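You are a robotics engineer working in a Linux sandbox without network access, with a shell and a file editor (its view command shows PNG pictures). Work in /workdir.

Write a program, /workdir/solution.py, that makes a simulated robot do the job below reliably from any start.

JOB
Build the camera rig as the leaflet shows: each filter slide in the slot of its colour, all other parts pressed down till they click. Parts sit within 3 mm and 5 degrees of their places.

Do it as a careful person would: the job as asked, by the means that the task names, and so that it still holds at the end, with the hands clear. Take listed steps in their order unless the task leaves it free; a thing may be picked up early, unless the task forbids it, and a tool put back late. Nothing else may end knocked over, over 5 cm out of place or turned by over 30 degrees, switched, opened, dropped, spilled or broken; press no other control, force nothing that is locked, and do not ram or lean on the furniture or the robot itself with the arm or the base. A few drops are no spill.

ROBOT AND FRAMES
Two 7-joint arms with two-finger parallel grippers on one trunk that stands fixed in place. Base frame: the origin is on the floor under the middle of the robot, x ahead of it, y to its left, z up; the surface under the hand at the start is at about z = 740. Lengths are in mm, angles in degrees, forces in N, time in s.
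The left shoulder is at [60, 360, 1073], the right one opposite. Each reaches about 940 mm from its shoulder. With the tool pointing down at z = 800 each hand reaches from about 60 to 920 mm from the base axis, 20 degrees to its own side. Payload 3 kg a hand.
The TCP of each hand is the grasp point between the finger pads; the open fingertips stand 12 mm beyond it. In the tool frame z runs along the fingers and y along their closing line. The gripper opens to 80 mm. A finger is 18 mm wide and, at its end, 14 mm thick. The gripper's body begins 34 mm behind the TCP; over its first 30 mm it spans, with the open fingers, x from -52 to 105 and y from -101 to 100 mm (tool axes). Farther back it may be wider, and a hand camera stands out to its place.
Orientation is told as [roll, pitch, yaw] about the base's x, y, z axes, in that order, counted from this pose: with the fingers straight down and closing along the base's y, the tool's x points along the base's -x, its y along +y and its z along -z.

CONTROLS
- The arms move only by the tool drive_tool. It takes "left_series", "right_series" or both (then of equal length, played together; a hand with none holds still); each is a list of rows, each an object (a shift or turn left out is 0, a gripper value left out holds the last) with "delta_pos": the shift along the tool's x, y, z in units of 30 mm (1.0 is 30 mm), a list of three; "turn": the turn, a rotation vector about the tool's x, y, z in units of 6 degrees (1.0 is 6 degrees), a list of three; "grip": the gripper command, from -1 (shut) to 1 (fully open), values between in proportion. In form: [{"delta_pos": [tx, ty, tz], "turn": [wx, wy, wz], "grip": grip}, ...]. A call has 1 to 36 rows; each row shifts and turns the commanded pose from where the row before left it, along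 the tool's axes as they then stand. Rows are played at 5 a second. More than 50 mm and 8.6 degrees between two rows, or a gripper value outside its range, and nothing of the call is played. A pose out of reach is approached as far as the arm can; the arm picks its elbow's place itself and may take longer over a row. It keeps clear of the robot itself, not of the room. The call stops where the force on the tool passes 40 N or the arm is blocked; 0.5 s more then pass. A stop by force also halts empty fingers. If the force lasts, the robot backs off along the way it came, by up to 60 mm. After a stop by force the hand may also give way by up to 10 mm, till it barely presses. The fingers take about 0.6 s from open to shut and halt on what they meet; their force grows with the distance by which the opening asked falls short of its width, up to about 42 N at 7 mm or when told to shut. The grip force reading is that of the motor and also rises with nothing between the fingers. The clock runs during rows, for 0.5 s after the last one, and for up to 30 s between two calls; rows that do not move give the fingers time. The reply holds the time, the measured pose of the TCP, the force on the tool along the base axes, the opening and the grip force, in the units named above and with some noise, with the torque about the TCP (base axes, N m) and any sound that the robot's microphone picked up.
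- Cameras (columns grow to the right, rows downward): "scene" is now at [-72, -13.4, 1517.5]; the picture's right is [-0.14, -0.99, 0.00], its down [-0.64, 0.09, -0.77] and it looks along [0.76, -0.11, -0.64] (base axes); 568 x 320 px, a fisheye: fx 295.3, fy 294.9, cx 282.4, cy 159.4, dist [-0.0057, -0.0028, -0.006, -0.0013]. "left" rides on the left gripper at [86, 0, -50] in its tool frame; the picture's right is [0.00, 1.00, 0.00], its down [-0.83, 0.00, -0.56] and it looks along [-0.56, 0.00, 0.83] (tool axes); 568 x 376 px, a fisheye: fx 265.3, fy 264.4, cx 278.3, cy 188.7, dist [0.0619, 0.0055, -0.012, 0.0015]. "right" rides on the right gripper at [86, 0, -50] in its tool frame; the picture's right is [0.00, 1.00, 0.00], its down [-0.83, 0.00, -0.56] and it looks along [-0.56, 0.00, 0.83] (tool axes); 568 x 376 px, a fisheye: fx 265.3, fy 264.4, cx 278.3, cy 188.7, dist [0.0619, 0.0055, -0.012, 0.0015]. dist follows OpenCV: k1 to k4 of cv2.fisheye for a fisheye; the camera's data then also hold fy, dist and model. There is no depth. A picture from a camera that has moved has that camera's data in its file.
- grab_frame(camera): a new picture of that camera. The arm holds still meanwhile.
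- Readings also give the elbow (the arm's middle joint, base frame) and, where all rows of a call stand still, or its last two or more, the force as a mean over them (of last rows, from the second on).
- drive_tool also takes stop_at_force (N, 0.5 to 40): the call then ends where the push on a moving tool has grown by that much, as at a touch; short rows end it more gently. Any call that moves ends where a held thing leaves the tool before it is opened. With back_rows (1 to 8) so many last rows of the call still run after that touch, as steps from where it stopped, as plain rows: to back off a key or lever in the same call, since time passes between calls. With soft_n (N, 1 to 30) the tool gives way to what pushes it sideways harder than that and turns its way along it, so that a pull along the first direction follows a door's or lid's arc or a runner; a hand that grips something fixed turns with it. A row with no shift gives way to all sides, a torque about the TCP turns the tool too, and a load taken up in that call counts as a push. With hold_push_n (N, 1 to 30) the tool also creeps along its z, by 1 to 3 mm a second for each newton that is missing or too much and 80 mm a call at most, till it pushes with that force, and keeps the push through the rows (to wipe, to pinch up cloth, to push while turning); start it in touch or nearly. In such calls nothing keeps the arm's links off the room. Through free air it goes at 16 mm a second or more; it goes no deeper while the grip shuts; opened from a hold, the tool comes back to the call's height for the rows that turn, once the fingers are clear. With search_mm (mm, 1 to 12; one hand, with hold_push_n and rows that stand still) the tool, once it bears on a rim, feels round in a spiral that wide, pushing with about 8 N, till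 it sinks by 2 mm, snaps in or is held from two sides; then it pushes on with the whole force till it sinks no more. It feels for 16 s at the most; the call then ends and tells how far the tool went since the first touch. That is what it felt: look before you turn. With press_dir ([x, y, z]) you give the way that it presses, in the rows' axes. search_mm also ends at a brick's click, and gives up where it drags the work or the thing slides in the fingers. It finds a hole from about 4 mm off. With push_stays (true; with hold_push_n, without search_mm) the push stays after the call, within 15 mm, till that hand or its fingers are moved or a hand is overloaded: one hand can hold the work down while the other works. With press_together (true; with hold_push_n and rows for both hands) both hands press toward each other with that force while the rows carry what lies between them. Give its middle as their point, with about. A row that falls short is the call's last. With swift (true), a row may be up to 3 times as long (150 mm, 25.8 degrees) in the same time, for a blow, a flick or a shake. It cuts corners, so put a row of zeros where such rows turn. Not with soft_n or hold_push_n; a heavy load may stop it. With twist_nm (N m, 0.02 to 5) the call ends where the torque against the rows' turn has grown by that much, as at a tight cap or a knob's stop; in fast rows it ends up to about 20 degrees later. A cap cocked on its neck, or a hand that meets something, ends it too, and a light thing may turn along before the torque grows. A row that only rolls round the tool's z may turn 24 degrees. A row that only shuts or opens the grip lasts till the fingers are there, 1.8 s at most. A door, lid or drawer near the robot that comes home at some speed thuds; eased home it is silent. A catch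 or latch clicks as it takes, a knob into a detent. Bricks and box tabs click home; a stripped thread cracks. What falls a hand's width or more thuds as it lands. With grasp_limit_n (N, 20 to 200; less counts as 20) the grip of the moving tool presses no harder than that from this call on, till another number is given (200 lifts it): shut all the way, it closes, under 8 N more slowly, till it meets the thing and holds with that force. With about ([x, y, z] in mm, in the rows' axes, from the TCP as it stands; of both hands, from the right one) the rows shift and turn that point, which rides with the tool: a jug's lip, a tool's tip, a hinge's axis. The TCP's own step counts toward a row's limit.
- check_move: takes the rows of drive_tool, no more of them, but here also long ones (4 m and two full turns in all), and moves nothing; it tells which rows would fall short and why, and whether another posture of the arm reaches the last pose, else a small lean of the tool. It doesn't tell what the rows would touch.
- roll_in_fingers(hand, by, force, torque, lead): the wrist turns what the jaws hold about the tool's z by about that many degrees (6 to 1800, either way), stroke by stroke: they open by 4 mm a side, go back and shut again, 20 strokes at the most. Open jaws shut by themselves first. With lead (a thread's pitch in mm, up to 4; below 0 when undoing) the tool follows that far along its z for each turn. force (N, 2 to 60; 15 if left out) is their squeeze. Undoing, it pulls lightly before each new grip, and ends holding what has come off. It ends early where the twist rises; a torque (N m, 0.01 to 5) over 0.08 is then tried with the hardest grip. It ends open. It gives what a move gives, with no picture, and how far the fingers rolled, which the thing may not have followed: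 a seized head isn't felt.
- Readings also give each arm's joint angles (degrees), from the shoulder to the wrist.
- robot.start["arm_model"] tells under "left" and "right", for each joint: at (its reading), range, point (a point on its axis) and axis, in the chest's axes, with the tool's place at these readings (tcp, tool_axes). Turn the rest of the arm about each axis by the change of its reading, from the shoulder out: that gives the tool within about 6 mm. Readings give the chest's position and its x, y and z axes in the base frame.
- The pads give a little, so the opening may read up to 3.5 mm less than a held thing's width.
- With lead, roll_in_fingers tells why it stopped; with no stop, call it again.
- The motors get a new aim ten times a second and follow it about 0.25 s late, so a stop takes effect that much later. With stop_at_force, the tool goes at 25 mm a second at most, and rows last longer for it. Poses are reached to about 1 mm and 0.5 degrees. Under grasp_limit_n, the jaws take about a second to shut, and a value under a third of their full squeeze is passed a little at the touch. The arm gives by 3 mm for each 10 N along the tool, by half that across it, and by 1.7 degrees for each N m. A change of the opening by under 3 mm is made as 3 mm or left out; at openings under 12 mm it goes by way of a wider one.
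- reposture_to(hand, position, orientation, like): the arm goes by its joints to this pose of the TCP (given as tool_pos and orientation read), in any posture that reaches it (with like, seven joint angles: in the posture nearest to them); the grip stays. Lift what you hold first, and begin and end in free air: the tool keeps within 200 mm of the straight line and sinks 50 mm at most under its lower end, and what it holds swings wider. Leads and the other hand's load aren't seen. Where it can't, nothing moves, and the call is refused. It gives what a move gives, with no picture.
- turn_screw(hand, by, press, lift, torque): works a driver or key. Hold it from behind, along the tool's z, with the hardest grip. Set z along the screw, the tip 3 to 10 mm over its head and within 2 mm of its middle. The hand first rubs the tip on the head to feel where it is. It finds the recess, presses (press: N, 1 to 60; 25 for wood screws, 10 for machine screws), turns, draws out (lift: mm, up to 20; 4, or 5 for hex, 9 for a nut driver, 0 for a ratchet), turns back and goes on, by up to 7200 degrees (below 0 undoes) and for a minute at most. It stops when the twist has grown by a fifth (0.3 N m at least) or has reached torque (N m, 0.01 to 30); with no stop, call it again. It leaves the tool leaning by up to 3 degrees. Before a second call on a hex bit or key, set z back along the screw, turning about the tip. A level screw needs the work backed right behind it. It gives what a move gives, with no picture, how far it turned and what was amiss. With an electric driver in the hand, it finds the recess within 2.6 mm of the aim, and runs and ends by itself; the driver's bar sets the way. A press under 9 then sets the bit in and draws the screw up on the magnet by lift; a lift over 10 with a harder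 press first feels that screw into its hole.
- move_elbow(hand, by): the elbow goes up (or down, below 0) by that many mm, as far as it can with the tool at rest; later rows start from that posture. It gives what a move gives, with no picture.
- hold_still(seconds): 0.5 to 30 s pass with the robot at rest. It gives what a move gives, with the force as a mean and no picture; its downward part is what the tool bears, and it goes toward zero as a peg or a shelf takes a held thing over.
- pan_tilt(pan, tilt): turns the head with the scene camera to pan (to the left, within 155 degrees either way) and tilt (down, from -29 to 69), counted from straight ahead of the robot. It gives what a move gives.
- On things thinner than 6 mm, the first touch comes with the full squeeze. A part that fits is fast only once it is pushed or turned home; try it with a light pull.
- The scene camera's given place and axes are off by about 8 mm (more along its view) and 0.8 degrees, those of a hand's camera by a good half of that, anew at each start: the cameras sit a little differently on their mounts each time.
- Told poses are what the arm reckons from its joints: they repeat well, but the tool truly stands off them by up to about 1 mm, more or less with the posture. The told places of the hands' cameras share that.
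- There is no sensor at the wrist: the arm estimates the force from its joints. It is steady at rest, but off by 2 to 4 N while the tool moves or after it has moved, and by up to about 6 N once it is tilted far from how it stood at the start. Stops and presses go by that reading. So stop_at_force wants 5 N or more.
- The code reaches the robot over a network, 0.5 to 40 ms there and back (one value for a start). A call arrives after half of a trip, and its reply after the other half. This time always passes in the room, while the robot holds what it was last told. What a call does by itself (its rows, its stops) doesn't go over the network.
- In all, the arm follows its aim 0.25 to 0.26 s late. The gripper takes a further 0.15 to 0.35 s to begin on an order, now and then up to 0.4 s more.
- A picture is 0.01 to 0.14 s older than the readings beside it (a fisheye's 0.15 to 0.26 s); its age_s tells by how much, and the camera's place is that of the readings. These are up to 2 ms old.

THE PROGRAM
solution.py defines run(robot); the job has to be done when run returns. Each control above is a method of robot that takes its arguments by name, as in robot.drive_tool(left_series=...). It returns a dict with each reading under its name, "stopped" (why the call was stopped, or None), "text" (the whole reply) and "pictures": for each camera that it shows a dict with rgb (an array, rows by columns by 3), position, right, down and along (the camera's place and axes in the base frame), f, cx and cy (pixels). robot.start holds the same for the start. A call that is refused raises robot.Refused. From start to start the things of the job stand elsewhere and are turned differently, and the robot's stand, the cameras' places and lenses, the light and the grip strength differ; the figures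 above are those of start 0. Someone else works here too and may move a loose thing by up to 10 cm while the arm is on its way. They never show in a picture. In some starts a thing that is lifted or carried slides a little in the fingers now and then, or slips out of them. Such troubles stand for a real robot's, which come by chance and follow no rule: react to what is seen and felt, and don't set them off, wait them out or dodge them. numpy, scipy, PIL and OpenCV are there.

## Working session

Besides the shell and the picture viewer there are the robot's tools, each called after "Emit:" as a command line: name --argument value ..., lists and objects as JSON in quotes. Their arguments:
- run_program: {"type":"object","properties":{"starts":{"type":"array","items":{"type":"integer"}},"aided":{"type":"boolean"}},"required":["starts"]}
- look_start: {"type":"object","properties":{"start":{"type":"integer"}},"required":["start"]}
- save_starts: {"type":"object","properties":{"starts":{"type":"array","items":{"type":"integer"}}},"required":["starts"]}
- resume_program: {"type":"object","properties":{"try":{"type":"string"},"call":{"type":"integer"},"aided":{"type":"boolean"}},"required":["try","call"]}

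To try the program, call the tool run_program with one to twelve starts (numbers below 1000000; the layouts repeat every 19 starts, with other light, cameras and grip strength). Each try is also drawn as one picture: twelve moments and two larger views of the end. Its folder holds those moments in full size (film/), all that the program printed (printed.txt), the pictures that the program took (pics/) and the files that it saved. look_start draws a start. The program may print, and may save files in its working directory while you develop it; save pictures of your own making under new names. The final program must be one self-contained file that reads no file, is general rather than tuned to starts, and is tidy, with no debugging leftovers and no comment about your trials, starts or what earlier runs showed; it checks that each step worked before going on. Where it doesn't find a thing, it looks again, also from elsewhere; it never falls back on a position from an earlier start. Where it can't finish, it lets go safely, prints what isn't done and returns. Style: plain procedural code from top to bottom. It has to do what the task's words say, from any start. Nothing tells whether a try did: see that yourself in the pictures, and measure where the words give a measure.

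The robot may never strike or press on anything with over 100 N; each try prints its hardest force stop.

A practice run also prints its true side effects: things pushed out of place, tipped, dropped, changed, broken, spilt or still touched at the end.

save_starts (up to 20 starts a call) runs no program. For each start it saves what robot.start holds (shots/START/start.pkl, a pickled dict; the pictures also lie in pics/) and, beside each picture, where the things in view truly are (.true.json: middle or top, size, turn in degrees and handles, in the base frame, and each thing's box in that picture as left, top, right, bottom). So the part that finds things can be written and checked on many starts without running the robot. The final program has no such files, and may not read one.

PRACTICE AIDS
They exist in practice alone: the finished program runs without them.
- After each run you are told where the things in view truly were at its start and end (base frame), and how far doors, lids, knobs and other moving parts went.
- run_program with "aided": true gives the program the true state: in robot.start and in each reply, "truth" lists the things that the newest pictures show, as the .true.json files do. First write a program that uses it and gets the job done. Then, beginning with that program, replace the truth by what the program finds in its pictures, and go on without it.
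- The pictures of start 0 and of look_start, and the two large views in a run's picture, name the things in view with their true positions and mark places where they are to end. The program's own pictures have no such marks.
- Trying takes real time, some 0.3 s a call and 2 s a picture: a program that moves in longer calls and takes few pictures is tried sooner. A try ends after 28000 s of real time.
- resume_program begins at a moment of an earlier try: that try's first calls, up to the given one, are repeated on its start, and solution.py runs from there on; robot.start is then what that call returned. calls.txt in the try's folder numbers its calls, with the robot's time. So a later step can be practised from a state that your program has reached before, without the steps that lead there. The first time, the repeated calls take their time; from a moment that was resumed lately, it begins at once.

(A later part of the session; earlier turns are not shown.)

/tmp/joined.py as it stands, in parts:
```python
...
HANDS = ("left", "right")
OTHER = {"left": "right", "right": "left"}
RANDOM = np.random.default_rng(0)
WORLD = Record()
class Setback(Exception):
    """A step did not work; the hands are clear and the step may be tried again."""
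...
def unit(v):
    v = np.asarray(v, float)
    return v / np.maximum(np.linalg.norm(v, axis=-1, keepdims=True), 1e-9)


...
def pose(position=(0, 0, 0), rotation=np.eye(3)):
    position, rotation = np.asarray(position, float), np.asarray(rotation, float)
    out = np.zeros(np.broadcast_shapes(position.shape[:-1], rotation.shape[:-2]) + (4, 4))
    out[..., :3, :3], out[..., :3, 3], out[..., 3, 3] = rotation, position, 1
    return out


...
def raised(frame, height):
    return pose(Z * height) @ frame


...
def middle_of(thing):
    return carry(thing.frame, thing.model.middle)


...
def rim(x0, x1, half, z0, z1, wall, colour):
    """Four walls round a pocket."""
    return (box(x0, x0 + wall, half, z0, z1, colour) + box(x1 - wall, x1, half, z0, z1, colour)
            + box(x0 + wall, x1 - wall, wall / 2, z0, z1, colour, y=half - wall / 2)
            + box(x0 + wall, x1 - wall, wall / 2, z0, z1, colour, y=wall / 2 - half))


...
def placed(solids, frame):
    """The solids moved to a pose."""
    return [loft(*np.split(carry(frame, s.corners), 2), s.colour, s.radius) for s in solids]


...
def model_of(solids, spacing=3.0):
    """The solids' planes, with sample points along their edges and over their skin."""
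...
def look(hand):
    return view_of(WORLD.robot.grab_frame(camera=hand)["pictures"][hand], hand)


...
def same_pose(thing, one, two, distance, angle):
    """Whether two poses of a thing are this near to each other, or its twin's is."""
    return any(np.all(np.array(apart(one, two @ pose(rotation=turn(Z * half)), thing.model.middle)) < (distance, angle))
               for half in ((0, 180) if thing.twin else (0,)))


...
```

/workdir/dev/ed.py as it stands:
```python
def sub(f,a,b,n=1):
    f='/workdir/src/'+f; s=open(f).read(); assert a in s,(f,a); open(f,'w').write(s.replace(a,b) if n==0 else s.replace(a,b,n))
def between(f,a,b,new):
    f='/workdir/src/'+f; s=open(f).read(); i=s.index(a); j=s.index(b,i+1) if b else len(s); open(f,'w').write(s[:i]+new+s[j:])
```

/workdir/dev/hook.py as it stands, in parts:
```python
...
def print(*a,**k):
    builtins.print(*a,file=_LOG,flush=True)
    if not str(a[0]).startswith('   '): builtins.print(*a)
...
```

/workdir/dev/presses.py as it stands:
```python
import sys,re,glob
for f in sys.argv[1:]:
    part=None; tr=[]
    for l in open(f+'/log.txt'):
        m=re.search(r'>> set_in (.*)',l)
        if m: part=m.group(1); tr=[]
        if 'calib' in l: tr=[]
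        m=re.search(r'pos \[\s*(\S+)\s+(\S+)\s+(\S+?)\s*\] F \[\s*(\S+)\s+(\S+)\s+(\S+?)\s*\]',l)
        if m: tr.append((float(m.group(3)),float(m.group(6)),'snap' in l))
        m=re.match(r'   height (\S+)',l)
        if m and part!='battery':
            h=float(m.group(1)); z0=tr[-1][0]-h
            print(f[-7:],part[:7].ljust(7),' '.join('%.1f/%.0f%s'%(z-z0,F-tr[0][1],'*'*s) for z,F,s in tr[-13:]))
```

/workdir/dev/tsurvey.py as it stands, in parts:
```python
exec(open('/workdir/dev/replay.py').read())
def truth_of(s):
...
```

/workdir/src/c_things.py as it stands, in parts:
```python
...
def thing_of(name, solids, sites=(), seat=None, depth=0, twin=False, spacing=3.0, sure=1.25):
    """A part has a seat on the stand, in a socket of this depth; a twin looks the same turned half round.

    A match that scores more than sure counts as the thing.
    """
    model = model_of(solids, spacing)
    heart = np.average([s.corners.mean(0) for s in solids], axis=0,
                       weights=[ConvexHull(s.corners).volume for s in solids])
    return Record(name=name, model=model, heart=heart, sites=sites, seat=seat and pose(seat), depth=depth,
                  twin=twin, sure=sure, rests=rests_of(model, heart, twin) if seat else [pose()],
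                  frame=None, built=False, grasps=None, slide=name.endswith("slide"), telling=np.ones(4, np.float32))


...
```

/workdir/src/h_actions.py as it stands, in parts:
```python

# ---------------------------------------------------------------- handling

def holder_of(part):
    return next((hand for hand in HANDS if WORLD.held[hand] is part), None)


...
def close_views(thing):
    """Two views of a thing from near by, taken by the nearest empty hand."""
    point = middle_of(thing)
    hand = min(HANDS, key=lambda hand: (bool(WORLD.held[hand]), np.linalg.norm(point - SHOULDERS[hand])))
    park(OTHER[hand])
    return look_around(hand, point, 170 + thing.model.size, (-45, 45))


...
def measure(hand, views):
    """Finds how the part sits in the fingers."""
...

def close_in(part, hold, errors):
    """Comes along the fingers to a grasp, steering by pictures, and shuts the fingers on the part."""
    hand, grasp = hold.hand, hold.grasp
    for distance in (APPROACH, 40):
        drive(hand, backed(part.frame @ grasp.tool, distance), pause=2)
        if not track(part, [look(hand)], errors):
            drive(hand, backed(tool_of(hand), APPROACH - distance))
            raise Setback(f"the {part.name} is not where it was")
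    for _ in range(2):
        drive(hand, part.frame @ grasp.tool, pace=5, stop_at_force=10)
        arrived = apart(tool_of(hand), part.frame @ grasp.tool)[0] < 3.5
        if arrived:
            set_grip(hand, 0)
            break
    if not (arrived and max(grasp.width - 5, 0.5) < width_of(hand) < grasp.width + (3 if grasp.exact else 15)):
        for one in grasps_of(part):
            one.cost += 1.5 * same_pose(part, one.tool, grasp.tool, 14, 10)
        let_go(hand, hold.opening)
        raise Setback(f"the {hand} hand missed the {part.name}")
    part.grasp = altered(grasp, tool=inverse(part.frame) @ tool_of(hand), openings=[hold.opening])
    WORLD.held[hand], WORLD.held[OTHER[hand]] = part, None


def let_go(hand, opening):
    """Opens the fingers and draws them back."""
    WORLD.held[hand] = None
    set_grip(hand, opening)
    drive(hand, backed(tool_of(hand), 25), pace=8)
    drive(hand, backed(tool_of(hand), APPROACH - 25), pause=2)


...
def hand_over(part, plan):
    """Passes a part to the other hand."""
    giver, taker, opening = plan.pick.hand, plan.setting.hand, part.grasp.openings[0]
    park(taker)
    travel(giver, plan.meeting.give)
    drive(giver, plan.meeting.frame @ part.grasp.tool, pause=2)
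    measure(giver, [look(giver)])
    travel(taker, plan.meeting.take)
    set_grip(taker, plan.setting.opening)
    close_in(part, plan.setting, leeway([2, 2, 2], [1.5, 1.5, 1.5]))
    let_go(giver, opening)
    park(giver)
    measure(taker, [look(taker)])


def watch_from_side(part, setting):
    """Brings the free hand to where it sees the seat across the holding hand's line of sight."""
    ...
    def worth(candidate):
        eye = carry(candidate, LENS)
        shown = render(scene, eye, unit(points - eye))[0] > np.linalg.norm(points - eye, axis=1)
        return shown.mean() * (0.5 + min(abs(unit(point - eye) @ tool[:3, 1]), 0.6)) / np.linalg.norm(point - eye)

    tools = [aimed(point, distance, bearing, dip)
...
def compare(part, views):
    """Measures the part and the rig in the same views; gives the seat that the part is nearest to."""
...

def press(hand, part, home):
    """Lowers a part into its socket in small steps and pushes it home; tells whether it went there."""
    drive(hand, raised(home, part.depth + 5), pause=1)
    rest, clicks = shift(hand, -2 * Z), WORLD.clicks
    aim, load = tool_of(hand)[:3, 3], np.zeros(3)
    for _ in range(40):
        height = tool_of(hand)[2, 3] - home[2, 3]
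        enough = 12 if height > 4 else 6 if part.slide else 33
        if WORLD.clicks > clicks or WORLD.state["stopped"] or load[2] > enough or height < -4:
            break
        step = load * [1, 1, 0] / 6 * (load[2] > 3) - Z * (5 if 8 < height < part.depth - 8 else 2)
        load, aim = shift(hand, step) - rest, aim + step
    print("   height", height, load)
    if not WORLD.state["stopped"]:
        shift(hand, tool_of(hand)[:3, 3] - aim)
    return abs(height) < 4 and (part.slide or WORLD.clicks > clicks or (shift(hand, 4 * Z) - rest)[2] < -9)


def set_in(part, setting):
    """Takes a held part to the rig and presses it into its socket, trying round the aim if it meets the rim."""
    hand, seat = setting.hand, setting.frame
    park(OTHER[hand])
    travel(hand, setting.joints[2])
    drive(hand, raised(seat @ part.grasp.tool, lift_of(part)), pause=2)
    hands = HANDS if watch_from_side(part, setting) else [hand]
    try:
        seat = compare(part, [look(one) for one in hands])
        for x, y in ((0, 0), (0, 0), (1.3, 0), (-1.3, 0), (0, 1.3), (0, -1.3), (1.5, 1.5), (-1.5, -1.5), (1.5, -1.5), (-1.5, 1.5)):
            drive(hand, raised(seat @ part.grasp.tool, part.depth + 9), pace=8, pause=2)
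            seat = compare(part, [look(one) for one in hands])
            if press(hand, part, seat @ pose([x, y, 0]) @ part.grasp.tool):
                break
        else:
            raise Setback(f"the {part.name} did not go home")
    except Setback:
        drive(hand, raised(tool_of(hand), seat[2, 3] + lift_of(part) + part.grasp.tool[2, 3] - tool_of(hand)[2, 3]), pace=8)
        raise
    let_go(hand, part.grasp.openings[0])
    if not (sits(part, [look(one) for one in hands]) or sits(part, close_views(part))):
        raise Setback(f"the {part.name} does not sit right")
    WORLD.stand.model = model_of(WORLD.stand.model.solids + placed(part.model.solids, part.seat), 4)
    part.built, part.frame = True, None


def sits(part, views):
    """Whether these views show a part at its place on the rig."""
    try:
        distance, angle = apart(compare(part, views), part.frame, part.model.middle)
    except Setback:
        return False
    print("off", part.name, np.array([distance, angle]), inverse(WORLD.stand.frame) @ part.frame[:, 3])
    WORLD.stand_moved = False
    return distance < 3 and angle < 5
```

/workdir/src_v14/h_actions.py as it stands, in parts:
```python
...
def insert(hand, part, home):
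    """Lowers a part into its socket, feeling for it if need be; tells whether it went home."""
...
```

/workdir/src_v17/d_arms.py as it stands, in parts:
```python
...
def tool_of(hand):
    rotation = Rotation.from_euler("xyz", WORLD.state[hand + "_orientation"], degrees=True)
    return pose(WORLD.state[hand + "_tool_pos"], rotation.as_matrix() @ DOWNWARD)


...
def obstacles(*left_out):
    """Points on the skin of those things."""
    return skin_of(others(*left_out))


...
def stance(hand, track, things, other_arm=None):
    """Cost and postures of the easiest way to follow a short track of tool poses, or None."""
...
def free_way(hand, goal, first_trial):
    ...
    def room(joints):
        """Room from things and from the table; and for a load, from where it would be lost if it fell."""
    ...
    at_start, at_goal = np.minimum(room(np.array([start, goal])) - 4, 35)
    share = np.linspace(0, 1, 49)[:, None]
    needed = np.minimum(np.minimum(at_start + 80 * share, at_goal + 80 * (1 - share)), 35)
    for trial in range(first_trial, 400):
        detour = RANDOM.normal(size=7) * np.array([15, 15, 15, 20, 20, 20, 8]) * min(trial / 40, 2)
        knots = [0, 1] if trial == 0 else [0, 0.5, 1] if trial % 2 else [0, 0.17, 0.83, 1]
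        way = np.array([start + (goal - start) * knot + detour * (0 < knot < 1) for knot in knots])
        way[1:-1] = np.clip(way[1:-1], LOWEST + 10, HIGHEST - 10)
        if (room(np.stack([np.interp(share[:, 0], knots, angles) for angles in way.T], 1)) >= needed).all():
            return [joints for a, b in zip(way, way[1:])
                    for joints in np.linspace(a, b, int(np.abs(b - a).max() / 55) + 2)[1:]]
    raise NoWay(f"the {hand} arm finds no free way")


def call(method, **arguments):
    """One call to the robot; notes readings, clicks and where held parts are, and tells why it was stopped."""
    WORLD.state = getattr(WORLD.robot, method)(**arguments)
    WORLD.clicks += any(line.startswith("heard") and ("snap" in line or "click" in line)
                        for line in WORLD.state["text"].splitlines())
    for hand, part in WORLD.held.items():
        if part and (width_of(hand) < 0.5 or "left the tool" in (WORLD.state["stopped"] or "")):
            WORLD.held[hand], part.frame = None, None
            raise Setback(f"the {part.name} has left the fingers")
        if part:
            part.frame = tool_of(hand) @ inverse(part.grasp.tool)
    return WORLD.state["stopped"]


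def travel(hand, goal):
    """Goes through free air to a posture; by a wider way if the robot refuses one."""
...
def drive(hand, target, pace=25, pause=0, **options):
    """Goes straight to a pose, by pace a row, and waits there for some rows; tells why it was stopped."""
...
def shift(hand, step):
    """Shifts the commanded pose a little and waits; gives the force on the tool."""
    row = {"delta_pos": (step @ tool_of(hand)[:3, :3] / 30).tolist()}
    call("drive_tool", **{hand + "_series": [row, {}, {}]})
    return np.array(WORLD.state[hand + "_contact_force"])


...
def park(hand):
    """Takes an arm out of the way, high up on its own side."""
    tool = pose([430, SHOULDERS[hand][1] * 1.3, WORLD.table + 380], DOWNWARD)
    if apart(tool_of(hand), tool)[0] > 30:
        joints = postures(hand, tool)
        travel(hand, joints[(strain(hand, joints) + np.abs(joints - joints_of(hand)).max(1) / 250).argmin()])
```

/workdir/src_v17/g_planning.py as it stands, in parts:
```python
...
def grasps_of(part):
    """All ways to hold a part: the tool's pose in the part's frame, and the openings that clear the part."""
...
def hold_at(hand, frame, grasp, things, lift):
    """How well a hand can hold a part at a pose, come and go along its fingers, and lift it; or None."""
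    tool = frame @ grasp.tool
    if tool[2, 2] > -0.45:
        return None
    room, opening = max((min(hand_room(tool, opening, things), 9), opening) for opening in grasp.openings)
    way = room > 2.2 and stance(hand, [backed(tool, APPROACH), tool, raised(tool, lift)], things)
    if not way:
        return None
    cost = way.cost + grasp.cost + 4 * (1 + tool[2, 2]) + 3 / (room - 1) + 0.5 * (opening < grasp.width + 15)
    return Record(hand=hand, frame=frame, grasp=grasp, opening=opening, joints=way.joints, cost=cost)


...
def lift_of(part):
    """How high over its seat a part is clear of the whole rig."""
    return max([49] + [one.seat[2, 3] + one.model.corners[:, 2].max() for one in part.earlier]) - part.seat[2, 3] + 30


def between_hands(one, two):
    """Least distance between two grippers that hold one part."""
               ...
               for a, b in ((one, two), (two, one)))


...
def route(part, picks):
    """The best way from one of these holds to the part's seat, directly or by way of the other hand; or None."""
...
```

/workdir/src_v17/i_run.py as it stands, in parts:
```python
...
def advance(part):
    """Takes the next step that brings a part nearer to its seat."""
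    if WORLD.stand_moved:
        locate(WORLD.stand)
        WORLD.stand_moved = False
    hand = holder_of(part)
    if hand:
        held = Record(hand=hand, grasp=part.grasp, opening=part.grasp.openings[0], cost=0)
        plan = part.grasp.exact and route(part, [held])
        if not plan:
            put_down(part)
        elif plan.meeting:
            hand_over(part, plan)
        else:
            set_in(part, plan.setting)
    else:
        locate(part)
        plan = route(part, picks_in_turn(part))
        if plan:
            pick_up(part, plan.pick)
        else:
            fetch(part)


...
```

```bash
cd /workdir; sed -i "s/if m and part!='battery':/if m and (part=='battery')==('B' in __import__('os').environ):/" dev/presses.py; B=1 python3 dev/presses.py runs/017* runs/016* runs/015* runs/014* 2>&1 | cut -c1-200 | head -80; grep -h "^off" runs/017*/log.txt | head -80
```

```text
start21 battery 17.3/0 15.4/-1 13.4/2 12.9/3 10.0/4 8.4/4 7.3/4 6.6/7 6.0/10 4.9/15
start21 battery 16.8/0 14.5/1 13.1/2 12.6/8 9.9/5 7.6/4 6.7/7 6.3/10 5.2/13
start21 battery 17.0/0 15.2/1 13.8/4 12.7/5 9.6/5 7.8/3 6.7/6 6.2/8 5.3/12
start21 battery 17.2/0 14.6/-0 12.8/-0 11.7/1 10.2/4 7.9/3 6.9/5 6.4/8 5.3/11 4.7/14
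start21 battery 17.4/0 15.3/-1 13.6/-0 12.4/4 10.5/2 9.8/4 6.9/4 6.3/7 5.5/11 4.6/14
start21 battery 17.6/0 15.2/0 13.7/1 13.2/6 10.4/2 8.5/4 7.3/6 6.4/8 5.8/12 5.1/15
start21 battery 17.4/0 15.8/-1 13.5/2 13.0/3 12.9/8 9.4/6 7.3/4 6.7/8 5.7/10 5.2/13
start21 battery 17.5/0 15.0/1 14.2/2 13.8/6 13.2/10 8.6/3 7.0/6 6.4/9 5.7/11 4.9/16
start21 battery 17.5/0 15.7/1 13.9/2 13.8/8 13.7/13
start21 battery 17.2/0 15.2/1 13.3/2 13.0/5 10.2/4 7.6/4 7.3/6 6.5/10 5.7/13
start21 battery 17.5/0 14.9/-0 13.2/0 11.5/2 10.2/3 8.3/3 7.1/4 6.3/8 5.4/12
start21 battery 17.1/0 15.3/1 13.4/1 12.8/5 10.2/3 9.4/5 7.0/6 6.4/9 5.5/13
start21 battery 17.0/0 14.8/0 13.4/4 12.7/6 12.6/11 7.4/4 6.7/7 5.7/9 5.2/13
start21 battery 17.2/0 15.0/1 13.2/-2 11.7/0 10.4/2 7.9/2 6.8/4 6.3/8 5.6/13
start21 battery 16.8/0 15.2/-0 13.0/-0 12.1/1 10.7/2 9.4/5 7.0/3 6.4/7 5.4/11 2.4/9 1.3/9*
start22 battery 17.2/0 15.1/-0 13.5/1 13.0/5 10.1/4 9.1/5 7.0/5 6.5/8 5.6/11 5.2/13
start22 battery 17.2/0 14.7/0 13.2/0 12.8/5 12.2/6 7.3/3 6.9/6 6.5/8 5.8/12 5.3/13
start22 battery 17.2/0 15.6/-0 13.8/1 13.8/6 13.7/10 13.7/14
start22 battery 17.3/0 15.0/-1 13.3/-0 12.2/2 10.2/1 8.8/4 6.7/3 6.1/7 5.2/10 4.5/12
start22 battery 17.3/0 15.0/0 13.9/-0 13.5/3 12.9/7 12.8/12 7.8/2 6.4/6 5.4/9 5.0/11 1.7/8*
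start23 battery 17.1/0 14.6/-0 12.8/0 11.5/1 10.1/3 9.3/6 6.3/7 5.7/10 5.2/12 5.0/13
start23 battery 16.8/0 15.7/0 12.5/1 11.3/-0 10.1/3 9.0/4 6.5/3 5.8/6 5.4/8 4.8/10 4.2/12
start23 battery 16.3/0 14.3/0 12.4/0 12.0/4 11.4/7 8.4/4 6.0/3 5.4/8 5.0/9 4.3/12 3.8/15 0.3/11*
start24 battery 16.6/0 15.0/0 13.2/1 12.7/4 9.9/4 9.5/6 6.7/7 6.2/10 5.6/13
start24 battery 17.5/0 15.9/0 14.0/1 13.3/4 12.8/6 9.7/6 7.1/4 6.5/7 5.7/10 5.3/13
start24 battery 17.6/0 15.1/0 13.4/-0 12.2/2 10.9/3 9.8/5 7.3/5 6.5/7 6.0/10 5.3/13
start24 battery 17.1/0 14.8/0 14.1/2 13.9/6 13.8/10 13.8/13
start24 battery 17.8/0 15.3/0 14.6/3 14.1/6 13.8/10 10.3/6 7.5/4 7.0/7 6.2/10 5.6/12
start24 battery 17.0/0 15.5/-0 13.5/3 13.4/6 10.5/4 9.7/6 7.8/5 7.6/10 6.4/12
start24 battery 17.1/0 15.3/2 14.9/4 14.1/8 13.8/10 9.7/7 7.5/6 7.4/11 6.9/13
start24 battery 16.7/0 14.9/0 14.2/2 14.1/7 14.0/9 13.9/12 13.8/16
start24 battery 17.2/0 14.9/1 14.2/3 12.1/3 10.9/5 9.7/7 7.5/7 7.4/11 6.9/12 6.1/15
start24 battery 17.1/0 15.5/0 14.5/2 14.1/6 14.1/10 14.0/14
start24 battery 16.9/0 14.3/0 13.2/2 12.1/4 10.3/4 9.4/5 7.3/5 6.8/9 6.5/10 5.2/13
start24 battery 16.7/0 14.6/0 14.1/3 14.0/6 13.8/10 13.9/13
start24 battery 17.2/0 15.3/-0 13.0/0 12.3/3 11.3/3 10.2/6 8.6/6 7.8/9 6.9/11 6.3/13
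start24 battery 16.7/0 14.7/-0 14.2/4 14.1/8 14.0/11 14.0/14
start24 battery 17.2/0 14.7/0 14.5/4 13.6/8 13.3/10 12.4/12 8.4/8 7.4/10 7.1/13
start24 battery 16.8/0 15.3/1 13.5/2 13.3/5 12.4/7 10.0/6 7.4/6 7.3/10 6.8/13
start24 battery 16.9/0 14.9/1 14.6/5 13.7/7 13.4/10 9.7/8 7.4/7 7.3/10 6.9/13
start24 battery 17.7/0 15.5/0 14.5/2 14.4/6 14.1/9 14.1/13
start24 battery 16.8/0 15.1/0 12.6/1 12.6/4 11.7/6 10.1/7 9.6/10 7.0/9 6.8/14
start24 battery 17.1/0 15.2/0 14.1/1 13.9/5 13.9/9 13.9/12
start24 battery 17.1/0 15.2/-0 14.0/1 12.9/4 12.4/7 9.5/6 6.8/5 6.4/7 5.8/10 5.3/13
start24 battery 17.1/0 14.4/0 14.1/4 14.0/8 13.9/11 9.3/5 6.9/4 6.3/8 5.4/11 4.9/12 4.5/16
start24 battery 17.2/0 15.3/0 13.6/0 11.6/1 10.9/2 9.8/5 7.2/4 6.5/7 6.0/10 5.3/12
start24 battery 16.2/0 14.7/0 13.7/2 13.2/6 13.0/9 7.8/2 7.4/4 6.7/7 6.2/9 5.7/11 4.9/14
start24 battery 17.2/0 15.3/2 15.2/4 14.6/7 11.5/6 9.0/5 8.6/8 7.6/11 7.3/13
start24 battery 16.5/0 14.7/0 13.2/1 12.2/3 9.8/3 7.1/3 6.8/4 5.8/8 5.4/10 4.7/14
start24 battery 17.2/0 14.8/0 14.6/4 13.8/7 13.8/11 13.7/14
start24 battery 17.2/0 15.5/-0 14.7/4 14.6/8 14.4/12 14.4/13
start24 battery 17.0/0 15.2/0 13.9/3 13.7/6 11.0/4 9.8/5 7.2/4 6.7/7 6.0/10 5.5/12 4.8/15
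start24 battery 17.5/0 16.0/0 15.1/5 15.0/8 15.0/11 14.8/15
start24 battery 17.2/0 15.3/-0 13.7/1 13.0/4 12.6/6 9.5/5 7.6/4 6.8/7 6.0/9 5.6/11 4.8/14
start24 battery 17.7/0 15.8/0 13.7/2 13.2/4 10.8/3 9.8/5 7.0/4 6.6/7 6.2/10 5.5/13
start24 battery 16.9/0 15.2/0 12.8/1 12.5/3 10.1/4 7.5/4 7.0/6 6.3/7 5.9/11 5.5/13
start24 battery 17.0/0 14.7/0 14.6/4 14.5/8 14.4/12 14.3/15
start24 battery 16.6/0 14.6/0 13.2/2 13.2/6 10.8/5 9.3/8 7.1/8 6.3/10 6.1/12
start24 battery 17.6/0 15.7/0 14.3/2 13.8/5 13.0/6 10.2/4 7.7/3 7.0/6 6.3/9 5.8/11 5.3/14
start24 battery 16.9/0 15.3/0 13.3/1 12.9/4 10.1/3 9.7/5 7.1/4 6.4/7 5.9/10 5.2/12
start24 battery 17.0/0 14.4/1 14.4/5 14.3/8 14.2/12
start24 battery 16.7/0 14.5/0 13.6/2 12.7/5 10.2/4 9.4/6 7.0/5 6.2/9 5.6/12 5.1/14
start24 battery 17.3/0 14.7/2 14.3/5 14.3/7 14.2/10 14.2/14
start24 battery 16.7/0 15.0/0 13.1/1 13.0/4 10.8/4 9.8/6 6.8/5 6.3/8 5.5/11 5.1/14
start24 battery 16.8/0 15.0/0 13.2/1 12.5/4 10.1/4 9.5/6 7.0/6 6.1/9 5.6/11 4.8/14
start24 battery 16.9/0 15.2/1 12.9/1 11.7/2 10.5/3 9.5/5 6.9/5 6.5/8 5.7/11 5.0/14
start24 battery 17.3/0 14.9/0 14.8/4 14.7/8 14.5/11 14.4/14
start24 battery 17.3/0 15.7/0 13.6/2 13.4/5 12.8/7 9.7/6 7.3/5 6.8/8 6.0/12
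start24 battery 16.7/0 15.0/1 13.6/4 13.2/6 12.8/8 9.9/6 7.6/5 6.6/9 6.1/11 5.6/13
start24 battery 16.9/0 15.4/0 13.1/2 11.9/3 10.6/4 9.5/7 7.4/6 6.3/9 5.8/11 5.4/14
start24 battery 17.2/0 15.4/2 14.9/5 14.7/8 11.3/6 9.2/6 8.4/7 8.0/10 7.1/13
start24 battery 17.3/0 14.8/0 13.7/2 12.9/5 11.4/3 9.6/5 7.0/4 6.6/7 5.9/10 5.3/12 4.8/14
start24 battery 17.4/0 15.7/2 15.3/5 15.1/8 14.7/11 9.0/5 8.7/7 8.0/10 7.2/13
start24 battery 17.4/0 15.0/0 13.3/0 11.8/3 10.1/4 9.2/6 6.7/6 6.1/9 5.6/11 5.0/15
start24 battery 17.6/0 15.6/0 13.4/0 12.5/3 12.4/6 9.7/5 7.2/5 6.8/7 5.9/10 5.4/13
start24 battery 17.1/0 15.2/1 15.1/6 15.1/9 9.7/3 9.3/6 8.2/9 7.7/11 7.6/14
start24 battery 16.8/0 15.2/-0 14.9/4 14.8/8 12.7/7 9.5/5 7.2/4 6.9/7 6.1/10 5.3/14
start24 battery 17.2/0 15.6/0 15.1/3 11.7/2 11.1/4 8.6/4 8.1/7 7.8/9 6.8/12 6.6/14
start24 battery 16.9/0 15.6/1 13.8/2 13.2/5 13.1/8 9.6/6 7.1/6 6.5/9 5.7/11 5.3/15
start24 battery 17.0/0 15.2/-0 14.7/4 14.5/8 14.4/12 14.2/14
off camera [1.6 0.5] [-9.8 -0.4 43.3  1. ]
off battery [0.7 0.8] [-102.3   -0.1   34.9    1. ]
off matte box [1.3 0.1] [112.3   0.2  33.7   1. ]
off blue slide [1.7 1.9] [124.1  -0.6  48.4   1. ]
off orange slide [1.  1.1] [103.7   0.4  47.8   1. ]
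off camera [1.1 0.4] [-10.2  -0.2  43.    1. ]
off battery [2.5 1. ] [-103.6   -0.3   36.2    1. ]
off matte box [0.6 0.1] [111.9   0.1  34.4   1. ]
off camera [1.1 0.3] [-9.9  0.5 43.   1. ]
off battery [0.6 0.7] [-102.6   -0.2   35.5    1. ]
off matte box [1.  0.3] [112.3   0.   34.1   1. ]
off blue slide [1.  1.1] [123.2  -0.3  46.9   1. ]
off orange slide [0.2 0.6] [103.1  -0.2  47.1   1. ]
off handle [1.2 1.1] [-14.8   0.7 114.1   1. ]
off monitor [1.8 0.4] [  8.1   1.1 158.3   1. ]
off camera [2.2 0.5] [-10.4   0.4  43.9   1. ]
off battery [0.4 0.2] [-102.2    0.    35.4    1. ]
off matte box [0.7 0.4] [112.8  -0.4  34.7   1. ]
off blue slide [0.8 0.8] [122.5   0.5  47.6   1. ]
off orange slide [0.9 0.4] [102.8  -0.6  47.5   1. ]
off handle [1.6 0.5] [-15.1   0.4 114.6   1. ]
off monitor [1.2 0.7] [  7.4  -0.  158.1   1. ]
off camera [1.2 0.7] [-9.7 -0.3 43.   1. ]
off battery [0.8 0.5] [-102.8   -0.3   35.6    1. ]
off matte box [0.6 0.3] [112.    0.2  34.5   1. ]
off camera [1.6 0.4] [-9.8  0.1 43.4  1. ]
off battery [0.4 0.8] [-102.8   -0.    35.     1. ]
off matte box [1.4 0.1] [112.1   0.3  33.6   1. ]
off camera [1.6 0.6] [-10.6  -0.4  43.4   1. ]
off battery [0.4 0.5] [-102.1   -0.1   35.2    1. ]
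off matte box [0.8 0.2] [111.9  -0.4  34.4   1. ]
off camera [1.1 0.6] [-10.   -0.3  42.8   1. ]
off battery [1.3 0.9] [-101.2   -0.1   35.3    1. ]
off matte box [0.9 0.6] [112.2  -0.2  34.1   1. ]
off camera [0.9 0.3] [-10.4  -0.3  42.5   1. ]
off battery [0.9 0.6] [-101.5    0.1   35.9    1. ]
off matte box [1.  0.3] [112.1   0.   34.    1. ]
off camera [1.4 0.5] [-10.5   0.5  43.4   1. ]
off battery [0.4 0.4] [-102.5   -0.1   34.9    1. ]
off matte box [0.6 0.4] [111.9   0.2  34.5   1. ]
off blue slide [0.6 0.7] [120.6   0.3  47.1   1. ]
off orange slide [0.5 0.7] [101.5   0.   47.2   1. ]
off handle [1.3 0.7] [-15.1   0.4 114.2   1. ]
off monitor [0.9 0.2] [  8.1  -0.3 157.8   1. ]
off camera [1.5 0.2] [-9.9 -0.4 43.5  1. ]
off battery [0.8 0.7] [-102.9   -0.4   34.5    1. ]
off matte box [1.2 0.6] [112.7   0.5  33.8   1. ]
```

```bash
cd /workdir; cat > /tmp/e8.py <<'EOF'
import sys; sys.path.insert(0,'/workdir/dev')
from ed import *
# press
between('h_actions.py','def press(','def set_in(','''def press(hand, part, home):
    """Lowers a part into its socket in small steps and pushes it home; tells whether it went there."""
    drive(hand, raised(home, part.depth + 5), pause=1)
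    rest, clicks = shift(hand, -2 * Z), WORLD.clicks
    aim, load, catch = tool_of(hand)[:3, 3], np.zeros(3), 4 if part.slide else max(part.depth - 5, 4)
    for _ in range(40):
        height, part.clicked = tool_of(hand)[2, 3] - home[2, 3], WORLD.clicks > clicks
        enough = 17 if part.clicked else 12 if height > catch else 6 if part.slide else 33
        if WORLD.state["stopped"] or load[2] > enough or height < -4:
            break
        step = load * [1, 1, 0] / 6 * (load[2] > 3) - Z * (5 if 8 < height < part.depth - 8 else 2)
        load, aim = shift(hand, step) - rest, aim + step
    print("   height", height, load)
    if not WORLD.state["stopped"]:
        shift(hand, tool_of(hand)[:3, 3] - aim)
    return part.clicked or (abs(height) < 4 and (part.slide or (shift(hand, 4 * Z) - rest)[2] < -9))


''')
between('h_actions.py','def set_in(','def sits(','''def set_in(part, setting):
    """Takes a held part to the rig and presses it into its socket, trying round the aim if it meets the rim."""
    hand, seat = setting.hand, setting.frame
    park(OTHER[hand])
    travel(hand, setting.joints[2])
    drive(hand, raised(seat @ part.grasp.tool, lift_of(part)), pause=2)
    hands = HANDS if watch_from_side(part, setting) else [hand]
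    try:
        seat = compare(part, [look(one) for one in hands])
        for offset in AIMS:
            if not hold_at(hand, seat, part.grasp, obstacles(part), lift_of(part)):
                raise Setback(f"the {part.name} has shifted in the fingers")
            drive(hand, raised(seat @ part.grasp.tool, part.depth + 9), pace=8, pause=2)
            seat = compare(part, [look(one) for one in hands])
            if press(hand, part, seat @ pose([*offset, 0]) @ part.grasp.tool):
                break
        else:
            raise Setback(f"the {part.name} did not go home")
    except Setback:
        tool = tool_of(hand)
        drive(hand, raised(tool, (seat @ part.grasp.tool - tool)[2, 3] + lift_of(part)), pace=8)
        raise
    let_go(hand, part.grasp.openings[0])
    if not (sits(part, [look(one) for one in hands]) or sits(part, close_views(part))):
        raise Setback(f"the {part.name} does not sit right")
    WORLD.stand.model = model_of(WORLD.stand.model.solids + placed(part.model.solids, part.seat), 4)
    part.built, part.frame = True, None


''')
sub('h_actions.py','''    return distance < 3 and angle < 5
''','''    return distance < (5 if part.clicked else 3) and angle < 5
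''')
sub('h_actions.py','''# ---------------------------------------------------------------- handling
''','''# ---------------------------------------------------------------- handling

AIMS = ((0, 0), (0, 0), (1.3, 0), (-1.3, 0), (0, 1.3), (0, -1.3), (1.5, 1.5), (-1.5, -1.5), (1.5, -1.5), (-1.5, 1.5))

''')
sub('c_things.py','frame=None, built=False, grasps=None, slide=name.endswith("slide"), telling=np.ones(4, np.float32))',
 'frame=None, last=None, built=False, clicked=False, grasps=None, slide=name.endswith("slide"),\n                  telling=np.ones(4, np.float32))')
# hold_at
sub('g_planning.py','''    way = room > 2.2 and stance(''','''    in_hand = any(part and part.grasp is grasp for part in WORLD.held.values())
    way = room > (0.3 if in_hand else 2.2) and stance(''')
sub('g_planning.py','3 / (room - 1)','3 / max(room - 1, 1)')
# free_way
sub('d_arms.py','''        if (room(np.stack([np.interp(share[:, 0], knots, angles) for angles in way.T], 1)) >= needed).all():''',
'''        waived = np.array([0, 0, 0.3, 0.6, 0.6])[:needed.shape[1]] * max(trial - 80, 0)
        if (room(np.stack([np.interp(share[:, 0], knots, angles) for angles in way.T], 1)) >= needed - waived).all():''')
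# lost part: remember the place
sub('d_arms.py','''            WORLD.held[hand], part.frame = None, None
''','''            WORLD.held[hand], part.frame, part.last = None, None, middle_of(part)
''')
# watch noise
sub('h_actions.py','''        return shown.mean() * (0.5 + min(abs(unit(point - eye) @ tool[:3, 1]), 0.6)) / np.linalg.norm(point - eye)
''','''        across = min(abs(unit(point - eye) @ tool[:3, 1]), 0.6)
        return shown.mean() * (0.5 + across) / np.linalg.norm(point - eye) * RANDOM.uniform(1, 1.1 ** part.grasp.uses ** 2)
''')
# grasp bookkeeping
sub('h_actions.py','''        for one in grasps_of(part):
            one.cost += 1.5 * same_pose(part, one.tool, grasp.tool, 14, 10)
''','''        disfavour(part, grasp.tool)
''')
sub('h_actions.py','''openings=[hold.opening])
    WORLD.held[hand], WORLD''','''meant=grasp.tool, uses=0,
                         openings=[hold.opening])
    WORLD.held[hand], WORLD''')
sub('h_actions.py','def close_in(','''def disfavour(part, tool):
    """Makes the grasps near one that has failed less attractive."""
    for grasp in grasps_of(part):
        grasp.cost += 1.5 * same_pose(part, grasp.tool, tool, 14, 10)


def close_in(''')
sub('h_actions.py','''    measure(giver, [look(giver)])
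    travel(taker''','''    measure(giver, [look(giver)])
    if not same_pose(part, part.frame, plan.meeting.frame, 10, 8) or between_hands(plan.pick, plan.setting) < 3:
        raise Setback(f"the {part.name} has shifted in the fingers")
    travel(taker''')
sub('i_run.py','''        held = Record(hand=hand, grasp=part.grasp, opening=part.grasp.openings[0], cost=0)
        plan = part.grasp.exact and route(part, [held])
        if not plan:
''','''        part.grasp.uses += 1
        held = Record(hand=hand, grasp=part.grasp, opening=part.grasp.openings[0], cost=0)
        plan = part.grasp.exact and part.grasp.uses <= 3 and route(part, [held])
        if not plan:
            disfavour(part, part.grasp.meant)
''')
EOF
python3 /tmp/e8.py; grep -n "" runs/017_start23/printed.txt | tail -22 | cut -c1-200; ls runs/017_start23
```

```text
1:the camera has left the fingers; trying again
2:the camera cannot be made out in the fingers; trying again
3:the camera has left the fingers; trying again
4:off camera [1.1 0.3] [-9.9  0.5 43.   1. ]
5:off battery [0.6 0.7] [-102.6   -0.2   35.5    1. ]
6:off matte box [1.  0.3] [112.3   0.   34.1   1. ]
7:off blue slide [1.  1.1] [123.2  -0.3  46.9   1. ]
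8:off orange slide [0.2 0.6] [103.1  -0.2  47.1   1. ]
9:off handle [1.2 1.1] [-14.8   0.7 114.1   1. ]
10:off monitor [1.8 0.4] [  8.1   1.1 158.3   1. ]
11:The rig is built.
12:clock 1028.8 calls 754 cpu 149.498738195
calls.txt
film
film.png
log.txt
pics
printed.txt
sheet0.jpg
sheet1.jpg
sheet2.jpg
sheet3.jpg
sheet4.jpg
sheet5.jpg
sheet6.jpg
sheet7.jpg
solution.py
```

```bash
cd /workdir; for f in runs/01[4-7]*/log.txt; do grep -E ">> |LOST| grip pos" $f | grep -B3 LOST | cut -c1-210 | sed "s|^|${f:5:11} |"; done | grep -v "^.* --" | head -90
```

```text
015_start13    #74 t139 right drive_tool {} grip pos [ 863.2 -233.7  859.3] F [ 1.6 -0.2  1.2] T [ 5. 17.  3.] w 43.0 g 0 | 
015_start13    #80 t146 right drive_tool {} grip pos [ 910.2 -276.   795.5] F [2.3 2.1 2.1] T [ -7.  15. -12.] w 2.8 g 37 | 
015_start13    #82 t149 >> put_down matte box
015_start13    #83 t154 LOST in reposture_to [array([ 429.4,  467.8, 1120.3]), array([ 934. , -405.6, 1096.4])] ['heard: thud']
015_start13    #195 t320 left drive_tool {} grip pos [589.  456.6 770.7] F [ 0.2  0.2 -1.1] T [  9. -10.  -1.] w 51.8 g 37 | 
015_start13    #198 t323 >> hand_over camera
015_start13    #199 t326 >> hand_over camera
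015_start13    #200 t328 LOST in reposture_to [array([673.1, 144.4, 959.2]), array([ 430. , -467.9, 1119.5])] []
017_start19    #126 t198 >> hand_over camera
017_start19    #134 t211 right drive_tool {} grip pos [633.8  66.3 941.3] F [0.  2.1 0.7] T [-36.  -6.   2.] w 80.1 g 0 | 
017_start19    #137 t213 >> hand_over camera
017_start19    #140 t219 LOST in reposture_to [array([ 734.5,  255.5, 1000.8]), array([ 429.3, -468.1, 1120.7])] []
017_start21    #178 t266 left drive_tool {} grip pos [808.2 183.3 848. ] F [-4.2 -2.4  1.2] T [ 20. -39.   2.] w 62.8 g 0 | 
017_start21    #184 t273 left drive_tool {} grip pos [808.9 183.9 757.6] F [-0.8 -1.   1.4] T [9. 3. 0.] w 51.9 g 34 | 
017_start21    #187 t276 >> hand_over battery
017_start21    #188 t278 LOST in reposture_to [array([760.6, 127.6, 843.1]), array([ 430.2, -467.9, 1120.6])] []
017_start21    #751 t985 right drive_tool {} grip pos [ 415.8 -121.7 1018. ] F [ 0.5 -1.6 -0.8] T [18. 10. 21.] w 44.3 g 0 | 
017_start21    #757 t991 right drive_tool {} grip pos [400.1 -90.8 937.3] F [ 0.4 -0.8 -0.4] T [ 8.  4. 17.] w 21.6 g 34 | 
017_start21    #758 t993 left drive_tool {} grip pos [412.2 -61.5 914.4] F [ 3.  -1.4  2.2] T [ 35.  54. -45.] w 70.6 g 0 | 
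017_start21    #762 t999 LOST in reposture_to [array([ 477.6,  263.2, 1092. ]), array([399.5, -91.2, 937.5])] ['heard: thud']
017_start23    #69 t121 >> pick_up camera
017_start23    #71 t125 left drive_tool {} grip pos [592.1 137.7 856.5] F [-0.6  0.6  0.1] T [ 1.  0. 28.] w 74.1 g 0 | 
017_start23    #77 t132 left drive_tool {} grip pos [591.3 137.6 767.4] F [-1.8 -0.2  1.3] T [-9.  5. 11.] w 51.5 g 41 | 
017_start23    #78 t135 LOST in drive_tool [array([597.6, 136.3, 806. ]), array([ 429.9, -467.8, 1120.2])] []
017_start23    #120 t192 left drive_tool {} grip pos [602.3 138.1 855.8] F [-0.7  0.   0.7] T [ 2. 14. 25.] w 73.6 g 0 | 
017_start23    #126 t198 left drive_tool {} grip pos [602.6 138.5 766.6] F [0.4 0.2 1.7] T [-13.  23.  13.] w 51.5 g 41 | 
017_start23    #129 t201 >> put_down camera
017_start23    #130 t204 LOST in reposture_to [array([609.5, 135.1, 879. ]), array([ 430. , -467.8, 1118.5])] []
017_start29    #74 t130 left drive_tool {} grip pos [829.9 120.  841.8] F [ 0.5 -0.9  1.3] T [ 17.   7. -10.] w 80.1 g 0 | 
017_start29    #80 t137 left drive_tool {} grip pos [828.3  75.6 764. ] F [ 0.1 -0.5  1.3] T [-14.   4. -11.] w 69.9 g 31 | 
017_start29    #83 t140 >> put_down battery
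017_start29    #84 t145 LOST in reposture_to [array([827.5, 155.9, 869.2]), array([ 431. , -465.5, 1119.1])] []
017_start32    #147 t268 left drive_tool {} grip pos [602.8 477.6 857.9] F [ 0.1  3.6 -2.4] T [-32. -15.  -1.] w 73.9 g 0 | 
017_start32    #153 t274 left drive_tool {} grip pos [589.4 458.4 771.8] F [ 0.2  2.1 -1.4] T [-45. -25.  21.] w 51.8 g 36 | 
017_start32    #156 t278 >> put_down camera
017_start32    #157 t281 LOST in reposture_to [array([631.4, 336.8, 870.7]), array([ 428.1, -471.4, 1119.6])] []
017_start32    #270 t423 >> pick_up battery
017_start32    #273 t428 left drive_tool {} grip pos [665.1 224.3 848.1] F [-0.8  1.3 -1.7] T [-34. -22.   6.] w 62.6 g 0 | 
017_start32    #279 t435 left drive_tool {} grip pos [667.2 224.6 758.2] F [-0.6  1.8  0.2] T [-37. -10.   0.] w 51.8 g 36 | 
017_start32    #281 t438 LOST in drive_tool [array([666.3, 224.1, 817.9]), array([ 430. , -468. , 1120.2])] []
017_start32    #399 t581 >> pick_up matte box
017_start32    #402 t588 right drive_tool {} grip pos [ 774.  -251.6  880.4] F [-3.2  0.5  2. ] T [ -4. -16.  19.] w 25.3 g 0 | 
017_start32    #408 t594 right drive_tool {} grip pos [ 790.6 -267.9  793.5] F [-2.4  0.7  0.8] T [-13.  -7.  22.] w 2.7 g 36 | 
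017_start32    #410 t597 LOST in drive_tool [array([ 430.2,  467.9, 1120.1]), array([ 789.7, -267.5,  853.6])] []
017_start32    #528 t763 >> pick_up blue slide
017_start32    #530 t766 right drive_tool {} grip pos [ 635.8 -263.9  927.5] F [-1.5  1.6  1.1] T [-31.  -6.   4.] w 49.0 g 0 | 
017_start32    #536 t773 right drive_tool {} grip pos [ 635.7 -263.5  836.6] F [-2.1  1.4  1.8] T [-23. -14.  -1.] w 27.5 g 36 | 
017_start32    #538 t775 LOST in drive_tool [array([ 429.9,  467.4, 1120. ]), array([ 635.6, -263.6,  896.7])] []
```

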